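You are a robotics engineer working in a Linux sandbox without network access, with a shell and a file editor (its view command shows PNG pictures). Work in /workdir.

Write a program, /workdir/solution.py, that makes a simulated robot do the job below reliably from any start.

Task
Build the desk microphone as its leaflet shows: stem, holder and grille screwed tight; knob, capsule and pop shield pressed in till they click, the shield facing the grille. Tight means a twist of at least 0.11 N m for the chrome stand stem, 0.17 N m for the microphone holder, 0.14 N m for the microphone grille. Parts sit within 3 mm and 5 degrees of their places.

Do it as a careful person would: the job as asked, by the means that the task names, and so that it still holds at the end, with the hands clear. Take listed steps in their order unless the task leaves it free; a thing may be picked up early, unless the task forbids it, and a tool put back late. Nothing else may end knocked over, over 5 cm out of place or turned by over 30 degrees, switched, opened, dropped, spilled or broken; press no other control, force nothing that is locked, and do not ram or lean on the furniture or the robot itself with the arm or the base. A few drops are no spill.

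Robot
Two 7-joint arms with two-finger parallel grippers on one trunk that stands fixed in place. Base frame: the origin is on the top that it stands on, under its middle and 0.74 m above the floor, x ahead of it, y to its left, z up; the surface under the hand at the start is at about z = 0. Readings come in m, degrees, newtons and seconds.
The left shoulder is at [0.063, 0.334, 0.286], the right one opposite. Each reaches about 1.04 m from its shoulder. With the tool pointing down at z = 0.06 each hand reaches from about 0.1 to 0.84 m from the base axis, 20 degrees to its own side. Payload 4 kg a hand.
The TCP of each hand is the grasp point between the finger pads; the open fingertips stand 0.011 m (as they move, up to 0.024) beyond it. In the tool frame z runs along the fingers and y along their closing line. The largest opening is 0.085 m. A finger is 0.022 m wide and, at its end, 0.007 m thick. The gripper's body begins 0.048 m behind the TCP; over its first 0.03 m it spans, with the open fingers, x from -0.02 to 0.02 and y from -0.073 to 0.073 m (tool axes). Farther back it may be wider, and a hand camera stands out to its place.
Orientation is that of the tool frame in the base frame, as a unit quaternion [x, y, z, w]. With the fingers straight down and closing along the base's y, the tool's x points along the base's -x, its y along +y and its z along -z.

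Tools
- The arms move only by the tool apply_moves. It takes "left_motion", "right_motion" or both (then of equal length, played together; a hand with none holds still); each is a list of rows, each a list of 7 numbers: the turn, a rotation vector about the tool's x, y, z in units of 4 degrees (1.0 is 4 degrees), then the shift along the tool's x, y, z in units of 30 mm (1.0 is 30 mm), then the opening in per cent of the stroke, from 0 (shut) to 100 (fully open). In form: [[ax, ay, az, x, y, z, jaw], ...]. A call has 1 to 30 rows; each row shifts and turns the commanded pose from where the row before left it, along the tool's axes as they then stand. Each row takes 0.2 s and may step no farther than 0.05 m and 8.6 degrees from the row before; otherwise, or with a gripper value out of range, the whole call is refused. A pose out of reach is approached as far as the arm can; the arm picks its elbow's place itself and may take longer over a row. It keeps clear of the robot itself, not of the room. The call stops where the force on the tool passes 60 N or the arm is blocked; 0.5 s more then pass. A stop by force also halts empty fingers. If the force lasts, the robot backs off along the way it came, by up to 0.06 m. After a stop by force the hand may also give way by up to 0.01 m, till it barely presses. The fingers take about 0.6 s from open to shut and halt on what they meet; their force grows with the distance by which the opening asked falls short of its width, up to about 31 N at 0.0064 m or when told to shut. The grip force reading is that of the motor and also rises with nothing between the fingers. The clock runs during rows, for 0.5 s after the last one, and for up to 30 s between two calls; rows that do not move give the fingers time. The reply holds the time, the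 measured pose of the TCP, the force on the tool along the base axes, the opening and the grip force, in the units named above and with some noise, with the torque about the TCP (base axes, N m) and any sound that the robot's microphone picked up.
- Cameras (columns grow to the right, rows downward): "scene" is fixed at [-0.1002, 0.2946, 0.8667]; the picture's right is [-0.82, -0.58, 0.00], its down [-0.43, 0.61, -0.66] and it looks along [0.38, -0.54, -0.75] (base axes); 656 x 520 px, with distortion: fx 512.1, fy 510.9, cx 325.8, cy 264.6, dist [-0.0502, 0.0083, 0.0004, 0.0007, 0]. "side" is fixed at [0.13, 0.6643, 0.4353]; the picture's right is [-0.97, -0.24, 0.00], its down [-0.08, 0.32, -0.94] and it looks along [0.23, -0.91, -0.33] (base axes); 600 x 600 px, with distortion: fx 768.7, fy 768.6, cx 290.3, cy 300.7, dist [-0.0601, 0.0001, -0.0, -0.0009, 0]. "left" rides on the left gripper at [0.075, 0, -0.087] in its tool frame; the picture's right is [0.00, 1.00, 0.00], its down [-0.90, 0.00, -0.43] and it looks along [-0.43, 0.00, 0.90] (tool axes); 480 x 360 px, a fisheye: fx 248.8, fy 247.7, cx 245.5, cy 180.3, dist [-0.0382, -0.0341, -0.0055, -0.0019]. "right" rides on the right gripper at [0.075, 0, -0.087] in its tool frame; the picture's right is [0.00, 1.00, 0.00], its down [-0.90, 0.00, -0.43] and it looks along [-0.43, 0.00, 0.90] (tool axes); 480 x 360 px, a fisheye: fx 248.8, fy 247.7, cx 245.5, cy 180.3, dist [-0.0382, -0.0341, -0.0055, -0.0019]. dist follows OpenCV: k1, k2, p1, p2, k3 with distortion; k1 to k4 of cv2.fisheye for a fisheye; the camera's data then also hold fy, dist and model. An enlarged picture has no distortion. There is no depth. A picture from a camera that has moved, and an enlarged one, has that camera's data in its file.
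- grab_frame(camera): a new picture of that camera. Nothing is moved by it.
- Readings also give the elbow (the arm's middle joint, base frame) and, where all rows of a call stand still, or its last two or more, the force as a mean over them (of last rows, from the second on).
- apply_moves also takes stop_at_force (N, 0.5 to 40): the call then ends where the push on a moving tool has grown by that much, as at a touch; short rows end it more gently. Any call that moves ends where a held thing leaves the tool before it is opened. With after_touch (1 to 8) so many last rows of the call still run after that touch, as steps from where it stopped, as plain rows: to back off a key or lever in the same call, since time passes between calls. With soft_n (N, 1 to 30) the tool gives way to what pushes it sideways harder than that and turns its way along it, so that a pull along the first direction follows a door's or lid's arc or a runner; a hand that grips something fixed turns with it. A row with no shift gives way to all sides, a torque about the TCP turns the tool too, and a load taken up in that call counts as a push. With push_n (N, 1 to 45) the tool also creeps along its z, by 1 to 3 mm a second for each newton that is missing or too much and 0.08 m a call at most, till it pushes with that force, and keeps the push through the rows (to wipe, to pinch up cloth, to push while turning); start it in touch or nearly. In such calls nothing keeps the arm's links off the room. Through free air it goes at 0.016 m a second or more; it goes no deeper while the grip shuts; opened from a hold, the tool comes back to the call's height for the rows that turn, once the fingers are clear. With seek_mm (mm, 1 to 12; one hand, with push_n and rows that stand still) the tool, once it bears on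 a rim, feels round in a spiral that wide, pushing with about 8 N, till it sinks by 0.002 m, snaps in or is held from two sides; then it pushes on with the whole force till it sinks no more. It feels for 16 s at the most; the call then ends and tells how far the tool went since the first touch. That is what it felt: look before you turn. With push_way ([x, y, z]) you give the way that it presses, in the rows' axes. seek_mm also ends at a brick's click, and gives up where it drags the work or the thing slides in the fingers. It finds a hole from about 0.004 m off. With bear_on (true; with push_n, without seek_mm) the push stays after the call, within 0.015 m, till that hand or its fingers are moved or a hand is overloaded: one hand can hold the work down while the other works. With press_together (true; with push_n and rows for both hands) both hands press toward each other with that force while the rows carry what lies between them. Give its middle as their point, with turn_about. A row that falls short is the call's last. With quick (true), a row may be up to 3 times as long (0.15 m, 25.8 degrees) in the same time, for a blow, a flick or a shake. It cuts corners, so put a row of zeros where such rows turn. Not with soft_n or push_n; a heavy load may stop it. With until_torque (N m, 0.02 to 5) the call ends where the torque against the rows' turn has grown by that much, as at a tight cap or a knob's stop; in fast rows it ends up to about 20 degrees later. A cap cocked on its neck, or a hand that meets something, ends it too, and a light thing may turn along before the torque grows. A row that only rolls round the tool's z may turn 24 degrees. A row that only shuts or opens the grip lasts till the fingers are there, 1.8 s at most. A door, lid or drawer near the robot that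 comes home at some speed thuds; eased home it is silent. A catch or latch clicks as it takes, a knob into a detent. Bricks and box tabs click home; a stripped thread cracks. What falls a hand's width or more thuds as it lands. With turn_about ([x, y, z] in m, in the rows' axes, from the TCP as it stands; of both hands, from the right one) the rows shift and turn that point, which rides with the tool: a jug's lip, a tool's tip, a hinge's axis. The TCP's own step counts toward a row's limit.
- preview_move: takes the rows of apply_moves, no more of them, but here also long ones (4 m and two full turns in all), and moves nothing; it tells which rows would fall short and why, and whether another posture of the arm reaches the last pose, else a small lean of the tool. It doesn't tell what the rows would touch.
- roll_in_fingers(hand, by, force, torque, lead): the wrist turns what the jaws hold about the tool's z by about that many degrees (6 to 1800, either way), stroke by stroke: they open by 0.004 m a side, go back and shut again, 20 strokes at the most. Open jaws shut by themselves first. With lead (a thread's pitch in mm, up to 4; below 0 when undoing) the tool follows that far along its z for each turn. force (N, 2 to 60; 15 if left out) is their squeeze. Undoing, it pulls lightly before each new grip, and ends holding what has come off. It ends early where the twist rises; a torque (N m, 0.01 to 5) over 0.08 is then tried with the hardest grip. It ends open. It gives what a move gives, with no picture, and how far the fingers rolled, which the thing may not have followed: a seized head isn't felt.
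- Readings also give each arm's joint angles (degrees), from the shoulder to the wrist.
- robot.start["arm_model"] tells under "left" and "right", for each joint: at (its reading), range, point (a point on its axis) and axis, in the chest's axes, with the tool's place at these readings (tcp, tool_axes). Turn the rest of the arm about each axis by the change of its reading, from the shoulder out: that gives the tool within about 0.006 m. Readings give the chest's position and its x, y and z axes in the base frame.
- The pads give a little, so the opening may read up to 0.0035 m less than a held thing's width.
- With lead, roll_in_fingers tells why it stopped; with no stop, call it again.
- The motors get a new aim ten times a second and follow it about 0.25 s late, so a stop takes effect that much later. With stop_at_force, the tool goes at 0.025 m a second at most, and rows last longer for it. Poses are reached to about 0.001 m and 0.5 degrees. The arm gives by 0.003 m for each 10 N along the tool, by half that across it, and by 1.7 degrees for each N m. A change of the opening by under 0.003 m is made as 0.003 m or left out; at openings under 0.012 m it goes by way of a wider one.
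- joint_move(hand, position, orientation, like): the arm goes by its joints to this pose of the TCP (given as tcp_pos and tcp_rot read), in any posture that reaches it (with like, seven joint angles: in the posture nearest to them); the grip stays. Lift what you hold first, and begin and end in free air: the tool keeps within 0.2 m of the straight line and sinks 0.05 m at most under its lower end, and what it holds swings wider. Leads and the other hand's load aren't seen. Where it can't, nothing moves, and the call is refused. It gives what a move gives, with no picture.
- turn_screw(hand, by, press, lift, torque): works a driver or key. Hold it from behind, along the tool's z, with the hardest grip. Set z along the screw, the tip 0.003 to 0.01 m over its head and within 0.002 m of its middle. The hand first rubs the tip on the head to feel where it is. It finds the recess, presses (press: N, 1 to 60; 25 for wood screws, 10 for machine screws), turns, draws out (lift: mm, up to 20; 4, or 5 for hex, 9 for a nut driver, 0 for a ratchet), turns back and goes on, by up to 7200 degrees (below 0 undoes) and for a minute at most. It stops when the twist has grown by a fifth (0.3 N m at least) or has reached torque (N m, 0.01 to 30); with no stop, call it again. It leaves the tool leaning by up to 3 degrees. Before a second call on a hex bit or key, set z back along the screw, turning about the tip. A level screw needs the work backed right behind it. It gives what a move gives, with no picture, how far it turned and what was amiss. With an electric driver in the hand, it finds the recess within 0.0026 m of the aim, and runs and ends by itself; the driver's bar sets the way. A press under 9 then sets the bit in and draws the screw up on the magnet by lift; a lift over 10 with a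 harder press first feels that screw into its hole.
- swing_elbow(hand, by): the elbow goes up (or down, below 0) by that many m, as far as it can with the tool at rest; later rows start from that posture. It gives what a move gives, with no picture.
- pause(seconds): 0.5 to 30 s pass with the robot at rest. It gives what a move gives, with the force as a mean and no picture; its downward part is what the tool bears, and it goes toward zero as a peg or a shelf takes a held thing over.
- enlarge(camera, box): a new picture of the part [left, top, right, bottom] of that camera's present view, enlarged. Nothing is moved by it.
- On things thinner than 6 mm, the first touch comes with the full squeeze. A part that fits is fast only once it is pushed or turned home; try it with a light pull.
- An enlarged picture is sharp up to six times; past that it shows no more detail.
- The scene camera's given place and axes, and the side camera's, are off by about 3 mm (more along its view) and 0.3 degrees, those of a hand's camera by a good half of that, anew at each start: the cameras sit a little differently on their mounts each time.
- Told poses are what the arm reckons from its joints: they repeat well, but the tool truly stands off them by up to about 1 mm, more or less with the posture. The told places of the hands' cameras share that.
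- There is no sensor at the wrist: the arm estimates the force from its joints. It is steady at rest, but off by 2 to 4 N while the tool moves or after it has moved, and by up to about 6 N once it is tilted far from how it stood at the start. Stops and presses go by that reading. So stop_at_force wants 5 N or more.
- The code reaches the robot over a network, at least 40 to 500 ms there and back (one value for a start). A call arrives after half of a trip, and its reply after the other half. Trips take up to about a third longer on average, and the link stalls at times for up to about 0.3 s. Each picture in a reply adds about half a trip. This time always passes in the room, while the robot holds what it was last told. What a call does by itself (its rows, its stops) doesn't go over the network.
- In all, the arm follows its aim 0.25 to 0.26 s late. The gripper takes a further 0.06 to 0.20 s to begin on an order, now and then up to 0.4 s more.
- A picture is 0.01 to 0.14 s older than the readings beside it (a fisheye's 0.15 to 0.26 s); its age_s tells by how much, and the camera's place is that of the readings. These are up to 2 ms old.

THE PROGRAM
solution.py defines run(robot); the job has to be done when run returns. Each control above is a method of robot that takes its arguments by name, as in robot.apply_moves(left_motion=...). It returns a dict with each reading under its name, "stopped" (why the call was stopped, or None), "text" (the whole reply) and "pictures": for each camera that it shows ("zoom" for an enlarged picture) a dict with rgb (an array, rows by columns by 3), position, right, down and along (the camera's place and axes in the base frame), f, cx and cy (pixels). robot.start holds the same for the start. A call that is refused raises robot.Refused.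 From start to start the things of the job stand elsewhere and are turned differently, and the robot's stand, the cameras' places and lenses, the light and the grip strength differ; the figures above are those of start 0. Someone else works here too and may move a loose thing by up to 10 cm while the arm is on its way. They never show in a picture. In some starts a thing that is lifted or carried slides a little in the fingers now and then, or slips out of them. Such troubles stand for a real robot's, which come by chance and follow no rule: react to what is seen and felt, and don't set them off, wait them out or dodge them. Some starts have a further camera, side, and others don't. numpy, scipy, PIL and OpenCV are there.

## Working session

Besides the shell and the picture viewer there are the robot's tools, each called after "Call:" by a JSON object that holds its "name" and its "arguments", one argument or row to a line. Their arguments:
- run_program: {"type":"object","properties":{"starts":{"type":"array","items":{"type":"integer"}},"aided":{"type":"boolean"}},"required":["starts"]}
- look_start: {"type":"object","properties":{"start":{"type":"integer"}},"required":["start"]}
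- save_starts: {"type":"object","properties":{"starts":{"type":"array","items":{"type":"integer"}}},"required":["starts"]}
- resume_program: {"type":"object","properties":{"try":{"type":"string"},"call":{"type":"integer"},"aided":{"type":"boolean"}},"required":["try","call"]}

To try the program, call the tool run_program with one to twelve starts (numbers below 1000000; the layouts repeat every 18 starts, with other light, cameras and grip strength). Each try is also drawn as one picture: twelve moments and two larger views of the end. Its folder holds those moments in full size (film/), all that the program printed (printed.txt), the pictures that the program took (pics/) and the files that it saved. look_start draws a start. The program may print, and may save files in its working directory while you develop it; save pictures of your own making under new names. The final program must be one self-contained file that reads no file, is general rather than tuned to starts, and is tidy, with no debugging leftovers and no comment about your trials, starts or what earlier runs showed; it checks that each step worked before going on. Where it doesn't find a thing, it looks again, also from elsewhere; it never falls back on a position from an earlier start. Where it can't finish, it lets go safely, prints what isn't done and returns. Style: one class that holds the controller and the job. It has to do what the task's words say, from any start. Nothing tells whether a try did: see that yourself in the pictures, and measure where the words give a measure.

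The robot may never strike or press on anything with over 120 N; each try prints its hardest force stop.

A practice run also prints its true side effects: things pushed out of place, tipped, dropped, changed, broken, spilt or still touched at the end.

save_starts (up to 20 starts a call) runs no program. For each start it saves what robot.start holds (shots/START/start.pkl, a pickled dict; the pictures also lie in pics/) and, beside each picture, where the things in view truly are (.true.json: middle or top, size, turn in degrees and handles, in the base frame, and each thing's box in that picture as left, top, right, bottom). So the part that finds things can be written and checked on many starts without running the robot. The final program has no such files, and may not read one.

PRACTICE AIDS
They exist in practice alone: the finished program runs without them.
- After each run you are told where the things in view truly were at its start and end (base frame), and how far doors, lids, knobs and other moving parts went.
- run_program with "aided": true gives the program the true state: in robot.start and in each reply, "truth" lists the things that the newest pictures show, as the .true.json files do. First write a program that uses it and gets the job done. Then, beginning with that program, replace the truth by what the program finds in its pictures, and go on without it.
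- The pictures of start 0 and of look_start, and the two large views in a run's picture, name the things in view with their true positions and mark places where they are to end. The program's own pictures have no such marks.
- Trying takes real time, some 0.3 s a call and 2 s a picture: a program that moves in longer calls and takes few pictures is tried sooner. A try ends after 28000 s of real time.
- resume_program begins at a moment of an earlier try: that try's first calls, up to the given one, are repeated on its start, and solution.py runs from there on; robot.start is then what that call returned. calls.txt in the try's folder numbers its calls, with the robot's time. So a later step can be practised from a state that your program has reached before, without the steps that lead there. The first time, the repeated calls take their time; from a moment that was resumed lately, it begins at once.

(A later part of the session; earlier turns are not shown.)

Call:
{"name": "run_program", "arguments": {
  "starts": [10],
  "aided": true
}}

```text
start 10: the program ran to its end; ended at 4 s after 5 calls; force stops 0; side effects: none; picture: runs/002_start10/film.png
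truly, at the start (base frame, m): teal microphone body middle [0.256, -0.014, 0.059], turned -11.0 degrees; orange channel ring middle [0.076, -0.217, 0.006], turned -175.0 degrees; chrome stand stem middle [0.421, -0.264, 0.01], turned 171.0 degrees; microphone holder middle [0.126, 0.076, 0.023], turned -115.0 degrees; gold capsule middle [0.178, -0.428, 0.026], turned 53.0 degrees; microphone grille middle [0.171, -0.329, 0.033], turned 58.0 degrees; orange gain knob middle [0.266, -0.48, 0.009], turned 97.0 degrees; pop shield middle [0.327, -0.382, 0.129], turned -90.0 degrees; microphone leaflet middle [0.53, -0.168, 0.133], turned -91.0 degrees; microphone base middle [0.285, -0.15, 0.028], turned -90.0 degrees; microphone board middle [0.27, -0.15, 0.013], turned -90.0 degrees
truly, at the end (base frame, m): teal microphone body middle [0.256, -0.014, 0.059], turned -11.0 degrees; orange channel ring middle [0.076, -0.217, 0.006], turned -175.0 degrees; chrome stand stem middle [0.421, -0.264, 0.01], turned 171.0 degrees; microphone holder middle [0.126, 0.076, 0.023], turned -115.0 degrees; gold capsule middle [0.178, -0.428, 0.026], turned 53.0 degrees; microphone grille middle [0.171, -0.329, 0.033], turned 58.0 degrees; orange gain knob middle [0.266, -0.48, 0.009], turned 97.0 degrees; pop shield middle [0.327, -0.382, 0.129], turned -90.0 degrees; microphone leaflet middle [0.53, -0.168, 0.133], turned -91.0 degrees; microphone base middle [0.285, -0.15, 0.028], turned -90.0 degrees; microphone board middle [0.27, -0.15, 0.013], turned -90.0 degrees
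, {'name': 'microphone leaflet', 'centre': [0.53, -0.168, 0.133], 'size': [0.42, 0.193, 0.265], 'yaw': -91.0, 'tilt': 0, 'foot_top_z': [0.0, 0.265]}, {'name': 'microphone base', 'centre': [0.285, -0.15, 0.028], 'size': [0.16, 0.16, 0.032], 'yaw': -90.0, 'tilt': 0, 'foot_top_z': [0.012, 0.044]}, {'name': 'microphone board', 'centre': [0.27, -0.15, 0.013], 'size': [0.6, 0.23, 0.026], 'yaw': -90.0, 'tilt': 0, 'foot_top_z': [0.0, 0.026]}]
2.13 times; it has an f, cx and cy of its own dict_keys(['stopped', 'text', '2.13 times; it has an f, cx and cy of its own', 'truth', 'pictures'])
zoom {'position': array([-0.1782,  0.2292,  0.8384]), 'right': array([-0.7271, -0.6865,  0.    ]), 'down': array([-0.5191,  0.5498, -0.6545]), 'along': array([ 0.4493, -0.4758, -0.7561]), 'f': 1038.3, 'cx': 568.6, 'cy': 379.6, 'age_s': 0.116, 'rgb': (521, 656, 3)}
4.26 times; it has an f, cx and cy of its own dict_keys(['stopped', 'text', '4.26 times; it has an f, cx and cy of its own', 'truth', 'pictures'])
zoom {'position': array([-0.1782,  0.2292,  0.8384]), 'right': array([-0.7271, -0.6865,  0.    ]), 'down': array([-0.5191,  0.5498, -0.6545]), 'along': array([ 0.4493, -0.4758, -0.7561]), 'f': 2079.6, 'cx': 1085.7, 'cy': 540.5, 'age_s': 0.119, 'rgb': (521, 656, 3)}
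4.27 times; it has an f, cx and cy of its own dict_keys(['stopped', 'text', '4.27 times; it has an f, cx and cy of its own', 'truth', 'pictures'])
zoom {'position': array([-0.1782,  0.2292,  0.8384]), 'right': array([-0.7271, -0.6865,  0.    ]), 'down': array([-0.5191,  0.5498, -0.6545]), 'along': array([ 0.4493, -0.4758, -0.7561]), 'f': 2082.5, 'cx': 740.6, 'cy': 711.9, 'age_s': 0.119, 'rgb': (521, 656, 3)}
4.29 times; it has an f, cx and cy of its own dict_keys(['stopped', 'text', '4.29 times; it has an f, cx and cy of its own', 'truth', 'pictures'])
zoom {'position': array([-0.1782,  0.2292,  0.8384]), 'right': array([-0.7271, -0.6865,  0.    ]), 'down': array([-0.5191,  0.5498, -0.6545]), 'along': array([ 0.4493, -0.4758, -0.7561]), 'f': 2094.2, 'cx': 914.7, 'cy': 237.1, 'age_s': 0.109, 'rgb': (521, 656, 3)}
4.31 times; it has an f, cx and cy of its own dict_keys(['stopped', 'text', '4.31 times; it has an f, cx and cy of its own', 'truth', 'pictures'])
zoom {'position': array([-0.1782,  0.2292,  0.8384]), 'right': array([-0.7271, -0.6865,  0.    ]), 'down': array([-0.5191,  0.5498, -0.6545]), 'along': array([ 0.4493, -0.4758, -0.7561]), 'f': 2103.1, 'cx': 613.1, 'cy': 410.8, 'age_s': 0.123, 'rgb': (521, 656, 3)}
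```

```bash
cd /workdir; ls -R runs/ | head -50; cat runs/002_start10/printed.txt | head -3 | cut -c1-1500; cat runs/002_start10/calls.txt; python3 -c "
from PIL import Image
W=Image.new('RGB',(656*2,521*2))
for i in range(4):
    W.paste(Image.open(f'runs/002_start10/z{i+1}.png'),((i%2)*656,(i//2)*521))
W.save('/tmp/m.png')"
```

```text
runs/:
002_start10

runs/002_start10:
calls.txt
film
film.png
pics
printed.txt
solution.py
z0.png
z1.png
z2.png
z3.png
z4.png

runs/002_start10/film:
00_0s.png
01_0s.png
02_0s.png
03_0s.png
04_0s.png
05_0s.png
06_4s.png
07_4s.png
08_4s.png
09_4s.png
10_4s.png
11_4s.png

runs/002_start10/pics:
000_left.json
000_left.png
000_right.json
000_right.png
000_scene.json
000_scene.png
000_side.json
000_side.png
001_zoom.json
001_zoom.png
002_zoom.json
002_zoom.png
003_zoom.json
003_zoom.png
004_zoom.json
004_zoom.png
005_zoom.json
005_zoom.png
dict_keys(['stopped', 'text', 'time', 'left_tcp_pos', 'left_tcp_rot', 'left_ft_force', 'left_moment', 'left_gripper_width', 'left_grasp_force', 'left_joint angles', 'left_elbow', 'right_tcp_pos', 'right_tcp_rot', 'right_ft_force', 'right_moment', 'right_gripper_width', 'right_grasp_force', 'right_joint angles', 'right_elbow', 'chest position', 'chest axes', 'truth', 'pictures', 'arm_model'])
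['Refused', '__class__', '__delattr__', '__dict__', '__dir__', '__doc__', '__eq__', '__firstlineno__', '__format__', '__ge__', '__getattr__', '__getattribute__', '__getstate__', '__gt__', '__hash__', '__init__', '__init_subclass__', '__le__', '__lt__', '__module__', '__ne__', '__new__', '__reduce__', '__reduce_ex__', '__repr__', '__setattr__', '__sizeof__', '__static_attributes__', '__str__', '__subclasshook__', '__weakref__', '_answer', '_n', 'start']
[{'name': 'teal microphone body', 'centre': [0.256, -0.014, 0.059], 'size': [0.042, 0.042, 0.093], 'yaw': -11.0, 'tilt': 0, 'foot_top_z': [0.012, 0.105]}, {'name': 'orange channel ring', 'centre': [0.076, -0.217, 0.006], 'size': [0.056, 0.056, 0.012], 'yaw': -175.0, 'tilt': 0, 'foot_top_z': [0.0, 0.012]}, {'name': 'chrome stand stem', 'centre': [0.421, -0.264, 0.01], 'size': [0.021, 0.021, 0.064], 'yaw': 171.0, 'tilt': 91, 'foot_top_z': [-0.004, 0.023]}, {'name': 'microphone holder', 'centre': [0.126, 0.076, 0.023], 'size': [0.051, 0.051, 0.046], 'yaw': -115.0, 'tilt': 0, 'foot_top_z': [0.0, 0.046]}, {'name': 'gold capsule', 'centre': [0.178, -0.428, 0.026], 'size': [0.025, 0.024, 0.027], 'yaw': 53.0, 'tilt': 0, 'foot_top_z': [0.012, 0.039]}, {'name': 'microphone grille', 'centre': [0.171, -0.329, 0.033], 'size': [0.042, 0.042, 0.052], 'yaw': 58.0, 'tilt': 89, 'foot_top_z': [0.007, 0.059]}, {'name': 'orange gain knob', 'centre': [0.266, -0.48, 0.009], 'size': [0.022, 0.022, 0.017], 'yaw': 97.0, 'tilt': 180, 'foot_top_z': [0.0, 0.017]}, {'name': 'pop shield', 'centre': [0.327, -0.382, 0.129], 'size': [0.072, 0.015, 0.234], 'yaw': -90.0, 'tilt': 2, 'foot_top_z': [0.011, 0.247]}, {'name': 'microphone leaflet', 'centre': [0.53, -0.168, 0.133], 'size': [0.42, 0.193, 0.265], 'yaw': -91.0, 'tilt': 0, 'foot_top_z': [0.0, 0.265]},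 {'name': 'microphone base', 'centre': [0.285, -0.15, 0.028], 'size': [0.16, 0.16, 0.032], 'yaw': -90.0, 'tilt': 0, 'foot_top_z': [0.012, 0.044]}, {'name': '
1 0.2 s enlarge
2 1.1 s enlarge
3 1.9 s enlarge
4 2.7 s enlarge
5 3.5 s enlarge
```

View /tmp/m.png

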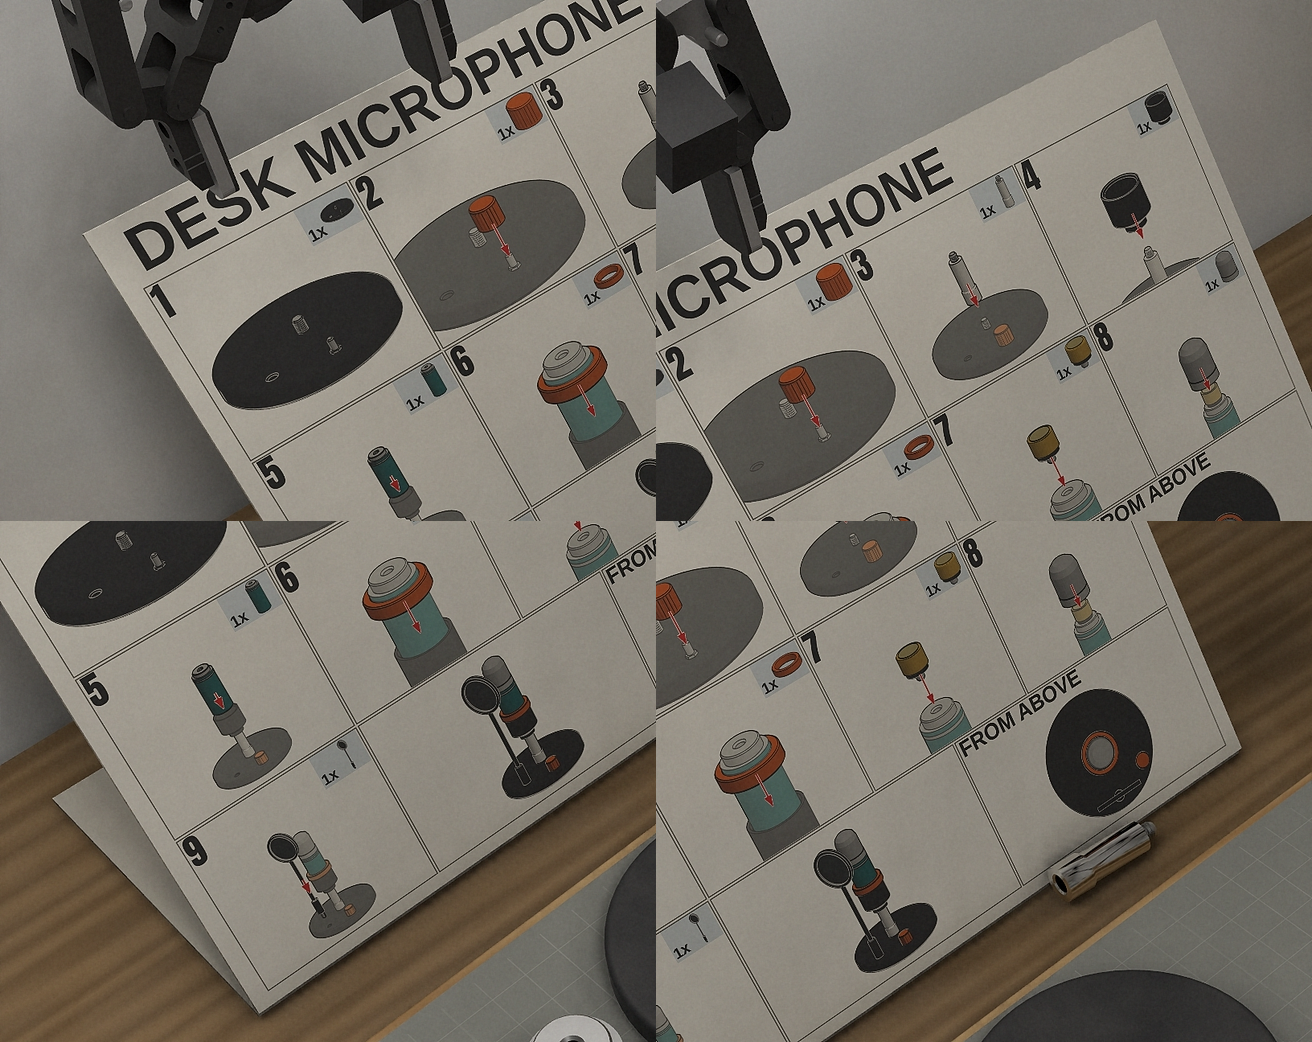

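```bash
cd /workdir; cat > solution.py <<'E'
import numpy as np, time, os, sys
from scipy.spatial.transform import Rotation as Ro
from PIL import Image
def run(robot):
    print(os.getcwd(), os.cpu_count(), sys.version)
    def T(name,**k):
        t=time.time()
        try:
            r=getattr(robot,name)(**k)
        except robot.Refused as e:
            print(name,'REFUSED',e); return None
        print('>>',name,'%.2f s'%(time.time()-t), list(r.get('pictures',{}).keys()), r['stopped']); print(r['text'])
        return r
    T('apply_moves',left_motion=[[0,0,0,0.5,0,0,100]]*4)
    T('apply_moves',left_motion=[[0,0,0,0,0,0,100]]*30)
    T('apply_moves',left_motion=[[0,0,0,0,0,0,50]]*2, pictures=False)
    T('grab_frame',camera='left')
    T('pause',seconds=10)
    T('preview_move',left_motion=[[0,0,0,10,0,5,100],[0,20,0,0,0,0,100]])
    r=T('joint_move',hand='left',position=[0.35,-0.1,0.3],orientation=list(Ro.from_euler('z',180,degrees=True).__mul__(Ro.from_quat([0,1,0,0])).as_quat()))
    T('grab_frame',camera='left')
    r=T('enlarge',camera='left',box=[0,0,480,360])
    print({a:(v if a!='rgb' else v.shape) for a,v in r['pictures']['zoom'].items()})
    r=T('enlarge',camera='left',box=[120,60,360,240])
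    print({a:(v if a!='rgb' else v.shape) for a,v in r['pictures']['zoom'].items()})
    r=T('enlarge',camera='left',box=[20,20,120,95])
    print({a:(v if a!='rgb' else v.shape) for a,v in r['pictures']['zoom'].items()})
    r=T('enlarge',camera='left',box=[200,20,250,195])
    print({a:(v if a!='rgb' else v.shape) for a,v in r['pictures']['zoom'].items()})
    T('roll_in_fingers',hand='left',by=360,force=10)
E
```

```text
(no output)
```

Call:
{"name": "run_program", "arguments": {
  "starts": [10]
}}

```text
start 10: the program ran to its end; ended at 39 s after 13 calls; force stops 0; side effects: none; picture: runs/003_start10/film.png
truly, at the start (base frame, m): teal microphone body middle [0.256, -0.014, 0.059], turned -11.0 degrees; orange channel ring middle [0.076, -0.217, 0.006], turned -175.0 degrees; chrome stand stem middle [0.421, -0.264, 0.01], turned 171.0 degrees; microphone holder middle [0.126, 0.076, 0.023], turned -115.0 degrees; gold capsule middle [0.178, -0.428, 0.026], turned 53.0 degrees; microphone grille middle [0.171, -0.329, 0.033], turned 58.0 degrees; orange gain knob middle [0.266, -0.48, 0.009], turned 97.0 degrees; pop shield middle [0.327, -0.382, 0.129], turned -90.0 degrees; microphone leaflet middle [0.53, -0.168, 0.133], turned -91.0 degrees; microphone base middle [0.285, -0.15, 0.028], turned -90.0 degrees; microphone board middle [0.27, -0.15, 0.013], turned -90.0 degrees
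truly, at the end (base frame, m): teal microphone body middle [0.256, -0.014, 0.059], turned -11.0 degrees; orange channel ring middle [0.076, -0.217, 0.006], turned -175.0 degrees; chrome stand stem middle [0.421, -0.264, 0.01], turned 171.0 degrees; microphone holder middle [0.126, 0.076, 0.023], turned -115.0 degrees; gold capsule middle [0.178, -0.428, 0.026], turned 53.0 degrees; microphone grille middle [0.171, -0.329, 0.033], turned 58.0 degrees; orange gain knob middle [0.266, -0.48, 0.009], turned 97.0 degrees; pop shield middle [0.327, -0.382, 0.129], turned -90.0 degrees; microphone leaflet middle [0.53, -0.168, 0.133], turned -91.0 degrees; microphone base middle [0.285, -0.15, 0.028], turned -90.0 degrees; microphone board middle [0.27, -0.15, 0.013], turned -90.0 degrees
12.0, 80.8, -4.0, 80.1, -135.9]
right_elbow: [0.1769, -0.4099, 0.6818]
chest position: [-0.0002, -0.0, 0.2857]
chest axes: [[1.0, 0.0, 0.0], [0.0, 1.0, 0.0], [0.0, 0.0, 1.0]]
>> grab_frame 1.18 s ['left'] None
taken
>> enlarge 0.77 s ['zoom'] None
0.45 times; it has an f, cx and cy of its own
{'position': array([ 0.4244, -0.099 ,  0.387 ]), 'right': array([ 6.0e-04, -1.0e+00,  1.3e-03]), 'down': array([-0.9023, -0.    ,  0.4311]), 'along': array([-0.4311, -0.0014, -0.9023]), 'f': 111.9, 'cx': 239.8, 'cy': 239.8, 'age_s': 0.176, 'rgb': (480, 480, 3)}
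>> enlarge 0.84 s ['zoom'] None
1.61 times; it has an f, cx and cy of its own
{'position': array([ 0.4244, -0.099 ,  0.387 ]), 'right': array([ 6.0e-04, -1.0e+00,  1.2e-03]), 'down': array([-0.9023, -0.    ,  0.4311]), 'along': array([-0.4311, -0.0013, -0.9023]), 'f': 400.4, 'cx': 253.7, 'cy': 307.0, 'age_s': 0.162, 'rgb': (480, 480, 3)}
>> enlarge 0.91 s ['zoom'] None
1.11 times; it has an f, cx and cy of its own
{'position': array([ 0.4244, -0.099 ,  0.387 ]), 'right': array([ 6.0e-04, -1.0e+00,  1.2e-03]), 'down': array([-0.9023, -0.    ,  0.4311]), 'along': array([-0.4311, -0.0013, -0.9023]), 'f': 276.1, 'cx': 591.8, 'cy': 591.8, 'age_s': 0.178, 'rgb': (480, 480, 3)}
>> enlarge 0.69 s ['zoom'] None
2.25 times; it has an f, cx and cy of its own
{'position': array([ 0.4244, -0.099 ,  0.387 ]), 'right': array([ 6.0e-04, -1.0e+00,  1.2e-03]), 'down': array([-0.9023, -0.    ,  0.4311]), 'along': array([-0.4311, -0.0014, -0.9023]), 'f': 560.7, 'cx': 296.8, 'cy': 446.2, 'age_s': 0.171, 'rgb': (480, 480, 3)}
>> roll_in_fingers 1.79 s [] the jaws are shut, and hold nothing
time: 38.3
left_tcp_pos: [0.3502, -0.0997, 0.3003]
left_tcp_rot: [1.0, 0.0, -0.001, 0.0]
left_ft_force: [-1.5, -0.4, 0.9]
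left_mean force: [-1.51, -0.23, 0.93]
left_moment: [0.11, -0.13, -0.03]
left_gripper_width: 0.0
left_grasp_force: 23.9
left_joint angles: [74.1, 31.3, 33.3, 69.2, -16.7, 84.2, -43.1]
left_elbow: [0.1269, 0.119, 0.644]
right_tcp_pos: [0.4037, -0.6213, 0.3184]
right_tcp_rot: [0.0, 1.0, -0.001, 0.001]
right_ft_force: [0.0, 0.0, 0.0]
right_mean force: [0.01, 0.03, 0.05]
right_moment: [-0.01, 0.0, 0.0]
right_gripper_width: 0.0852
right_grasp_force: 0.0
right_joint angles: [-32.2, 19.4, 12.0, 80.8, -4.0, 80.1, -135.9]
right_elbow: [0.1769, -0.4099, 0.6818]
chest position: [-0.0002, -0.0, 0.2857]
chest axes: [[1.0, 0.0, 0.0], [0.0, 1.0, 0.0], [0.0, 0.0, 1.0]]
fingers rolled: 0.0
strokes: 0
stopped: the jaws are shut, and hold nothing
```

```bash
cd /workdir; grep -v -E '^(right_|chest|left_elbow)' runs/003_start10/printed.txt | head -90 | cut -c1-400; cat runs/003_start10/calls.txt; ls runs/003_start10/pics
```

```text
/workdir/runs/003_start10 2 3.13.15 (main, Aug  5 2026, 12:25:43) [GCC 15.3.0]
>> apply_moves 0.75 s [] None
time: 1.6
left_tcp_pos: [0.3993, -0.0234, 0.3646]
left_tcp_rot: [-0.002, 1.0, 0.0, 0.001]
left_ft_force: [0.7, 0.5, 1.1]
left_moment: [-0.04, 0.15, -0.16]
left_gripper_width: 0.0852
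left_grasp_force: 0.0
left_joint angles: [38.3, 25.4, -13.5, 64.0, 5.8, 91.2, 129.3]
left joints allow a turn about the tool's z of: [50.0, -350.0]
>> apply_moves 3.22 s [] None
time: 8.5
left_tcp_pos: [0.3997, -0.0233, 0.3649]
left_tcp_rot: [-0.002, 1.0, 0.0, 0.0]
left_ft_force: [0.7, 0.3, 0.8]
left_mean force: [0.88, 0.38, 0.77]
left_moment: [-0.01, 0.17, -0.16]
left_gripper_width: 0.0852
left_grasp_force: 0.0
left_joint angles: [38.3, 25.4, -13.5, 63.9, 5.8, 91.3, 129.4]
left joints allow a turn about the tool's z of: [50.0, -350.0]
>> apply_moves 1.20 s [] None
time: 10.3
left_tcp_pos: [0.3997, -0.0234, 0.3648]
left_tcp_rot: [-0.002, 1.0, 0.0, 0.0]
left_ft_force: [0.9, 0.3, 0.7]
left_mean force: [0.86, 0.45, 0.73]
left_moment: [0.0, 0.18, -0.16]
left_gripper_width: 0.0428
left_grasp_force: 0.1
left_joint angles: [38.3, 25.4, -13.5, 63.9, 5.8, 91.3, 129.4]
left joints allow a turn about the tool's z of: [50.0, -350.0]
>> grab_frame 0.86 s ['left'] None
taken
>> pause 4.40 s [] None
time: 21.9
left_tcp_pos: [0.3997, -0.0234, 0.3648]
left_tcp_rot: [-0.002, 1.0, 0.0, 0.0]
left_ft_force: [1.0, 0.4, 0.8]
left_mean force: [0.9, 0.43, 0.72]
left_moment: [-0.01, 0.2, -0.15]
left_gripper_width: 0.0428
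left_grasp_force: 0.0
left_joint angles: [38.3, 25.4, -13.5, 63.9, 5.8, 91.3, 129.4]
>> preview_move 0.55 s [] None
every row is in reach
>> joint_move 5.28 s [] None
time: 32.1
left_tcp_pos: [0.3502, -0.0997, 0.3001]
left_tcp_rot: [1.0, 0.0, -0.001, 0.0]
left_ft_force: [-1.7, -0.4, 0.8]
left_moment: [0.09, -0.17, -0.03]
left_gripper_width: 0.0428
left_grasp_force: 0.0
left_joint angles: [74.1, 31.3, 33.3, 69.2, -16.7, 84.2, -43.1]
>> grab_frame 1.18 s ['left'] None
taken
>> enlarge 0.77 s ['zoom'] None
0.45 times; it has an f, cx and cy of its own
{'position': array([ 0.4244, -0.099 ,  0.387 ]), 'right': array([ 6.0e-04, -1.0e+00,  1.3e-03]), 'down': array([-0.9023, -0.    ,  0.4311]), 'along': array([-0.4311, -0.0014, -0.9023]), 'f': 111.9, 'cx': 239.8, 'cy': 239.8, 'age_s': 0.176, 'rgb': (480, 480, 3)}
>> enlarge 0.84 s ['zoom'] None
1.61 times; it has an f, cx and cy of its own
{'position': array([ 0.4244, -0.099 ,  0.387 ]), 'right': array([ 6.0e-04, -1.0e+00,  1.2e-03]), 'down': array([-0.9023, -0.    ,  0.4311]), 'along': array([-0.4311, -0.0013, -0.9023]), 'f': 400.4, 'cx': 253.7, 'cy': 307.0, 'age_s': 0.162, 'rgb': (480, 480, 3)}
>> enlarge 0.91 s ['zoom'] None
1.11 times; it has an f, cx and cy of its own
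{'position': array([ 0.4244, -0.099 ,  0.387 ]), 'right': array([ 6.0e-04, -1.0e+00,  1.2e-03]), 'down': array([-0.9023, -0.    ,  0.4311]), 'along': array([-0.4311, -0.0013, -0.9023]), 'f': 276.1, 'cx': 591.8, 'cy': 591.8, 'age_s': 0.178, 'rgb': (480, 480, 3)}
>> enlarge 0.69 s ['zoom'] None
2.25 times; it has an f, cx and cy of its own
{'position': array([ 0.4244, -0.099 ,  0.387 ]), 'right': array([ 6.0e-04, -1.0e+00,  1.2e-03]), 'down': array([-0.9023, -0.    ,  0.4311]), 'along': array([-0.4311, -0.0014, -0.9023]), 'f': 560.7, 'cx': 296.8, 'cy': 446.2, 'age_s': 0.171, 'rgb': (480, 480, 3)}
>> roll_in_fingers 1.79 s [] the jaws are shut, and hold nothing
time: 38.3
left_tcp_pos: [0.3502, -0.0997, 0.3003]
left_tcp_rot: [1.0, 0.0, -0.001, 0.0]
left_ft_force: [-1.5, -0.4, 0.9]
left_mean force: [-1.51, -0.23, 0.93]
left_moment: [0.11, -0.13, -0.03]
left_gripper_width: 0.0
left_grasp_force: 23.9
left_joint angles: [74.1, 31.3, 33.3, 69.2, -16.7, 84.2, -43.1]
fingers rolled: 0.0
strokes: 0
stopped: the jaws are shut, and hold nothing
1 1.6 s apply_moves
2 8.5 s apply_moves
3 10.3 s apply_moves
4 10.7 s grab_frame
5 21.9 s pause
6 22.4 s preview_move
7 32.1 s joint_move
8 32.6 s grab_frame
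9 33.3 s enlarge
10 34.0 s enlarge
11 34.6 s enlarge
12 35.3 s enlarge
13 38.3 s roll_in_fingers
000_left.json
000_left.png
000_right.json
000_right.png
000_scene.json
000_scene.png
000_side.json
000_side.png
005_left.json
005_left.png
011_left.json
011_left.png
012_zoom.json
012_zoom.png
013_zoom.json
013_zoom.png
014_zoom.json
014_zoom.png
015_zoom.json
015_zoom.png
```

```bash
cd /workdir; mkdir -p dev; cat > dev/lib0.py <<'E'
import numpy as np, time, os, sys, pickle
from scipy.spatial.transform import Rotation as Ro
from PIL import Image
CAM_P=np.array([0.075,0,-0.087]); a=np.radians(25.5)
CAM_R=np.array([[0,1,0],[-np.cos(a),0,-np.sin(a)],[-np.sin(a),0,np.cos(a)]]).T
def unit(v): v=np.asarray(v,float); return v/np.linalg.norm(v)
def down(yaw,tilt=0):
    "tool down; camera side (tool x) towards base azimuth yaw; tilt about tool y"
    return (Ro.from_euler('z',yaw-180,degrees=True)*Ro.from_quat([0,1,0,0])*Ro.from_euler('y',tilt,degrees=True)).as_matrix()
class B:
    def __init__(s,robot):
        s.r=robot; s.st=dict(robot.start); s.n=0; s.jaw={'left':100,'right':100}; s.log=[]
    def call(s,name,**k):
        r=getattr(s.r,name)(**k); s.st.update(r); return r
    def pose(s,h): return np.array(s.st[h+'_tcp_pos']),Ro.from_quat(s.st[h+'_tcp_rot']).as_matrix()
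    def rows(s,h,p,R,step=0.03,ang=8,jaw=None):
        p0,R0=s.pose(h); rv=Ro.from_matrix(R0.T@R).as_rotvec()
        n=int(max(1,np.ceil(np.linalg.norm(p-p0)/step),np.ceil(np.degrees(np.linalg.norm(rv))/ang)))
        out=[]
        for i in range(n):
            Ri=R0@Ro.from_rotvec(rv*i/n).as_matrix()
            out.append([*map(float,np.degrees(rv/n)/4),*map(float,Ri.T@(p-p0)/n/0.03),s.jaw[h]])
        return out
    def move(s,h,p,R=None,step=0.03,ang=8,**k):
        if R is None: R=s.pose(h)[1]
        rows=s.rows(h,np.array(p,float),R,step,ang)
        for i in range(0,len(rows),30):
            r=s.call('apply_moves',**{h+'_motion':rows[i:i+30]},**k)
            if r['stopped']: print('stopped',r['stopped']); break
        p1,R1=s.pose(h)
        print('move',h,np.round(p,4),'err',np.round((p1-p)*1000,1),round(np.degrees(Ro.from_matrix(R1.T@R).magnitude()),2),s.st[h+'_ft_force'])
        return r
    def jmove(s,h,p,R,**k):
        try: r=s.call('joint_move',hand=h,position=[float(x) for x in p],orientation=[float(x) for x in Ro.from_matrix(R).as_quat()],**k)
        except s.r.Refused as e:
            print('refused',e); return None
        print('jmove',h,np.round(p,3),r['stopped'],s.st[h+'_joint angles']); return r
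    def grip(s,h,w,**k):
        s.jaw[h]=float(np.clip(w/0.085*100,0,100))
        r=s.call('apply_moves',**{h+'_motion':[[0,0,0,0,0,0,s.jaw[h]]]},**k)
        print('grip',h,w,'->',s.st[h+'_gripper_width'],s.st[h+'_grasp_force']); return r
    def keep(s,pic,name):
        s.n+=1; Image.fromarray(pic['rgb']).save(f'{name}.png'); pic=dict(pic); pic['st']={k:v for k,v in s.st.items() if k not in('pictures','arm_model')}
        pickle.dump(pic,open(f'{name}.pkl','wb')); return pic
    def grab(s,c,name):
        return s.keep(s.call('grab_frame',camera=c)['pictures'][c],name)
    def cam(s,c):
        c0=s.r.start['pictures'][c] if c in s.r.start.get('pictures',{}) else s.cams[c]
        if c in('left','right'):
            p,R=s.pose(c); Rc=R@CAM_R
            return dict(c0,position=p+R@CAM_P,right=Rc[:,0],down=Rc[:,1],along=Rc[:,2])
        return c0
    def zoom(s,c,P,rad,name):
        cam=s.cam(c); v=np.array(P)-cam['position']; x=np.array([v@cam['right'],v@cam['down'],v@cam['along']])
        r=np.hypot(x[0],x[1]); th=np.arctan2(r,x[2])
        if cam['model']=='fisheye':
            k=cam['dist']; d=th*(1+k[0]*th**2+k[1]*th**4+k[2]*th**6+k[3]*th**8)
        else: d=np.tan(th)*(1+cam['dist'][0]*np.tan(th)**2)
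        u=cam['cx']+cam['f']*d*x[0]/max(r,1e-9); w=cam['cy']+cam['fy']*d*x[1]/max(r,1e-9); h=cam['f']*rad/np.linalg.norm(v)
        H,W=cam['rgb'].shape[:2]
        box=[int(max(0,u-h)),int(max(0,w-h)),int(min(W,u+h)),int(min(H,w+h))]
        try: return s.keep(s.call('enlarge',camera=c,box=box)['pictures']['zoom'],name)
        except s.r.Refused as e: print('refused',box,e)
    def view(s,h,P,az,el,dist,j=True):
        "camera at azimuth az, elevation el from P, upright or tool underneath"
        d=-np.array([np.cos(np.radians(az))*np.cos(np.radians(el)),np.sin(np.radians(az))*np.cos(np.radians(el)),np.sin(np.radians(el))])
        R=down(az,-(90-el-25.5))
        if abs((R@CAM_R)[:,2]@d-1)>1e-3: R=down(az,(90-el-25.5))
        p=np.array(P)-d*dist-R@CAM_P
        return s.jmove(h,p,R) if j else s.move(h,p,R)
E
cat > solution.py <<'E'
import sys; sys.path.insert(0,'/workdir/dev')
from lib0 import *
def run(robot):
    b=B(robot); T={t['name'].split()[-1]:np.array(t['centre']) for t in robot.start['truth']}
    p,R=b.pose('right'); b.zoom('scene',p+[0,0,0.08],0.15,'hand_r')
    p,R=b.pose('left'); b.zoom('scene',p+[0,0,0.08],0.15,'hand_l'); b.zoom('side',p+[0,0,0.08],0.15,'hand_l2')
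    b.jmove('right',[0.3,-0.6,0.4],down(180))
    base=T['base']
    b.view('left',base,180,64.5,0.2); b.grab('left','full1')
    b.zoom('left',base,0.1,'base_a')
    b.zoom('left',base+[0,0,0.008],0.02,'stud_a')
    b.zoom('left',base+[-0.033,-0.05,0.005],0.03,'shaft_a')
    b.view('left',base,90,40,0.2); b.grab('left','full2')
    b.zoom('left',base,0.1,'base_b')
    b.zoom('left',base+[0,0,0.008],0.02,'stud_b')
    b.zoom('left',base+[-0.033,-0.05,0.005],0.03,'shaft_b')
    for n,az,el,d,rad in [('body',90,64.5,0.22,0.055),('body',90,25,0.2,0.055),('holder',0,64.5,0.18,0.04),('holder',45,30,0.2,0.04)]:
        if b.view('left',T[n],az,el,d): b.zoom('left',T[n],rad,f'{n}_{el}')
    b.jmove('left',[0.3,0.4,0.4],down(180))
    for n,az,el,d,rad in [('stem',180,64.5,0.18,0.04),('knob',-90,64.5,0.16,0.018),('knob',-90,35,0.18,0.018),('capsule',0,64.5,0.16,0.02),('capsule',-70,30,0.18,0.02),('grille',0,64.5,0.17,0.04),('ring',0,64.5,0.18,0.04)]:
        p,R=b.pose('right'); b.move('right',[p[0],p[1],0.33])
        if b.view('right',T[n]+[0,0,0.2],az,el,d) and b.view('right',T[n],az,el,d,j=False): b.zoom('right',T[n],rad,f'{n}_{el}')
E
```

```text
(no output)
```

Call:
{"name": "run_program", "arguments": {
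  "starts": [10],
  "aided": true
}}

```text
start 10: the program ran to its end; ended at 109 s after 48 calls; force stops 0; side effects: none; picture: runs/004_start10/film.png
truly, at the start (base frame, m): teal microphone body middle [0.256, -0.014, 0.059], turned -11.0 degrees; orange channel ring middle [0.076, -0.217, 0.006], turned -175.0 degrees; chrome stand stem middle [0.421, -0.264, 0.01], turned 171.0 degrees; microphone holder middle [0.126, 0.076, 0.023], turned -115.0 degrees; gold capsule middle [0.178, -0.428, 0.026], turned 53.0 degrees; microphone grille middle [0.171, -0.329, 0.033], turned 58.0 degrees; orange gain knob middle [0.266, -0.48, 0.009], turned 97.0 degrees; pop shield middle [0.327, -0.382, 0.129], turned -90.0 degrees; microphone leaflet middle [0.53, -0.168, 0.133], turned -91.0 degrees; microphone base middle [0.285, -0.15, 0.028], turned -90.0 degrees; microphone board middle [0.27, -0.15, 0.013], turned -90.0 degrees
truly, at the end (base frame, m): teal microphone body middle [0.28, 0.048, 0.033], turned -22.0 degrees; orange channel ring middle [0.076, -0.217, 0.006], turned -175.0 degrees; chrome stand stem middle [0.421, -0.264, 0.01], turned 171.0 degrees; microphone holder middle [0.126, 0.076, 0.023], turned -115.0 degrees; gold capsule middle [0.178, -0.428, 0.026], turned 53.0 degrees; microphone grille middle [0.171, -0.329, 0.033], turned 58.0 degrees; orange gain knob middle [0.266, -0.48, 0.009], turned 97.0 degrees; pop shield middle [0.327, -0.382, 0.129], turned -90.0 degrees; microphone base middle [0.285, -0.15, 0.028], turned -90.0 degrees; microphone board middle [0.27, -0.15, 0.013], turned -90.0 degrees; blue shorts middle [0.426, 0.328, 0.034], its own corners (two of the hem, then the upper outer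 ends) [[0.435, 0.377, 0.001], [0.316, 0.37, 0.001], [0.304, 0.263, 0.004], [0.453, 0.237, 0.003]], the middle of its top edge [0.348, 0.308, 0.001], 18% lying open
jmove right [ 0.3 -0.6  0.4] None [-35.7, 6.0, 14.9, 83.1, -1.6, 90.9, -129.6]
jmove left [ 0.274 -0.15   0.122] None [54.0, 41.5, -20.4, 84.7, 16.1, 56.7, 101.5]
jmove left [ 0.285 -0.101  0.108] None [19.8, 39.6, -48.9, 116.5, -129.2, -19.8, -12.2]
jmove left [0.256 0.006 0.171] None [15.4, 34.1, -63.8, 109.6, -144.3, -59.2, -4.7]
refused it found no way there; nothing moved
jmove left [0.128 0.076 0.098] None [22.8, 43.3, -78.4, 135.0, -121.6, -52.6, 38.2]
jmove left [0.17  0.12  0.094] None [-2.3, 31.5, -29.1, 141.7, -39.0, 28.5, -32.4]
jmove left [0.3 0.4 0.4] None [-98.1, -19.4, -53.5, 96.0, -15.7, 95.6, -135.4]
move right [ 0.3004 -0.5999  0.33  ] err [-0.8  0.1 -1.3] 0.28 [1.0, 2.2, -2.3]
jmove right [ 0.419 -0.264  0.285] None [71.3, 32.9, 95.7, 101.8, -32.7, 83.3, -150.0]
move right [ 0.4185 -0.264   0.0855] err [ 0.3  0.  -0.9] 0.47 [0.3, 1.3, -0.5]
move right [ 0.4188 -0.264   0.33  ] err [0.6 0.2 1.2] 0.11 [1.6, 1.9, -0.3]
jmove right [ 0.266 -0.474  0.266] None [9.0, -8.0, 39.4, 120.2, 5.4, 65.9, -62.2]
move right [ 0.266  -0.4739  0.0664] err [-1.2 -0.6 -0.7] 0.23 [1.4, 2.2, 0.4]
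move right [ 0.2648 -0.4745  0.33  ] err [0.7 1.3 1.5] 0.55 [0.5, 1.7, -1.5]
jmove right [ 0.266 -0.519  0.273] None [-41.1, 17.2, 23.4, 101.6, -18.6, 90.5, -20.3]
move right [ 0.266  -0.5193  0.0735] err [ 0.3 -1.2 -0.6] 0.18 [-1.6, 2.9, -0.8]
move right [ 0.2663 -0.5205  0.33  ] err [-0.2  2.   0.2] 0.56 [0.2, 3.1, -1.9]
jmove right [ 0.172 -0.428  0.283] None [1.2, -25.8, 23.6, 127.8, 10.5, 76.3, 17.7]
move right [ 0.1719 -0.428   0.0834] err [ 0.   0.2 76.6] 0.38 [0.9, 2.4, 0.1]
move right [ 0.1719 -0.4278  0.33  ] err [-0.6  0.2 -0.1] 0.26 [1.1, 1.6, -0.2]
jmove right [ 0.193 -0.47   0.287] None [-46.0, 12.0, 14.4, 108.1, -8.1, 94.6, -7.3]
move right [ 0.1933 -0.4701  0.0868] err [ 0.3  0.3 -0.3] 0.32 [-0.5, 2.7, -1.1]
move right [ 0.1936 -0.4698  0.33  ] err [-0.4  0.2 -0.1] 0.6 [-0.3, 2.3, -0.7]
jmove right [ 0.169 -0.329  0.299] None [-8.6, -28.6, -3.7, 127.1, -1.7, 81.6, 5.7]
move right [ 0.1692 -0.329   0.0994] err [ 0.   0.3 94.2] 0.28 [1.6, 2.3, -2.0]
move right [ 0.1692 -0.3287  0.33  ] err [-0.5 -0.2  0.2] 0.36 [0.2, 2.1, -0.3]
refused it found no way there; nothing moved
```

```bash
cd /workdir; cat > dev/mont.py <<'E'
import sys
from PIL import Image, ImageDraw
out=sys.argv[1]; n=int(sys.argv[2]); S=int(sys.argv[3]); fs=sys.argv[4:]
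ims=[Image.open(f).convert('RGB') for f in fs]
H=max(int(i.size[1]*S/i.size[0]) for i in ims)
W=Image.new('RGB',(n*S,((len(fs)+n-1)//n)*H))
for i,(f,im) in enumerate(zip(fs,ims)):
    im=im.resize((S,int(im.size[1]*S/im.size[0])),Image.LANCZOS); ImageDraw.Draw(im).text((3,3),f.split('/')[-1][:-4],fill=(255,255,0)); W.paste(im,((i%n)*S,(i//n)*H))
W.save(out)
E
cd runs/004_start10; python3 ../../dev/mont.py /tmp/a.png 3 600 hand_*.png; python3 ../../dev/mont.py /tmp/b.png 4 480 base_a.png stud_a.png shaft_a.png full1.png base_b.png stud_b.png shaft_b.png full2.png;  python3 ../../dev/mont.py /tmp/c.png 4 480 body*.png holder*.png stem*.png knob*.png caps*.png gri*.png
```

```text
(no output)
```

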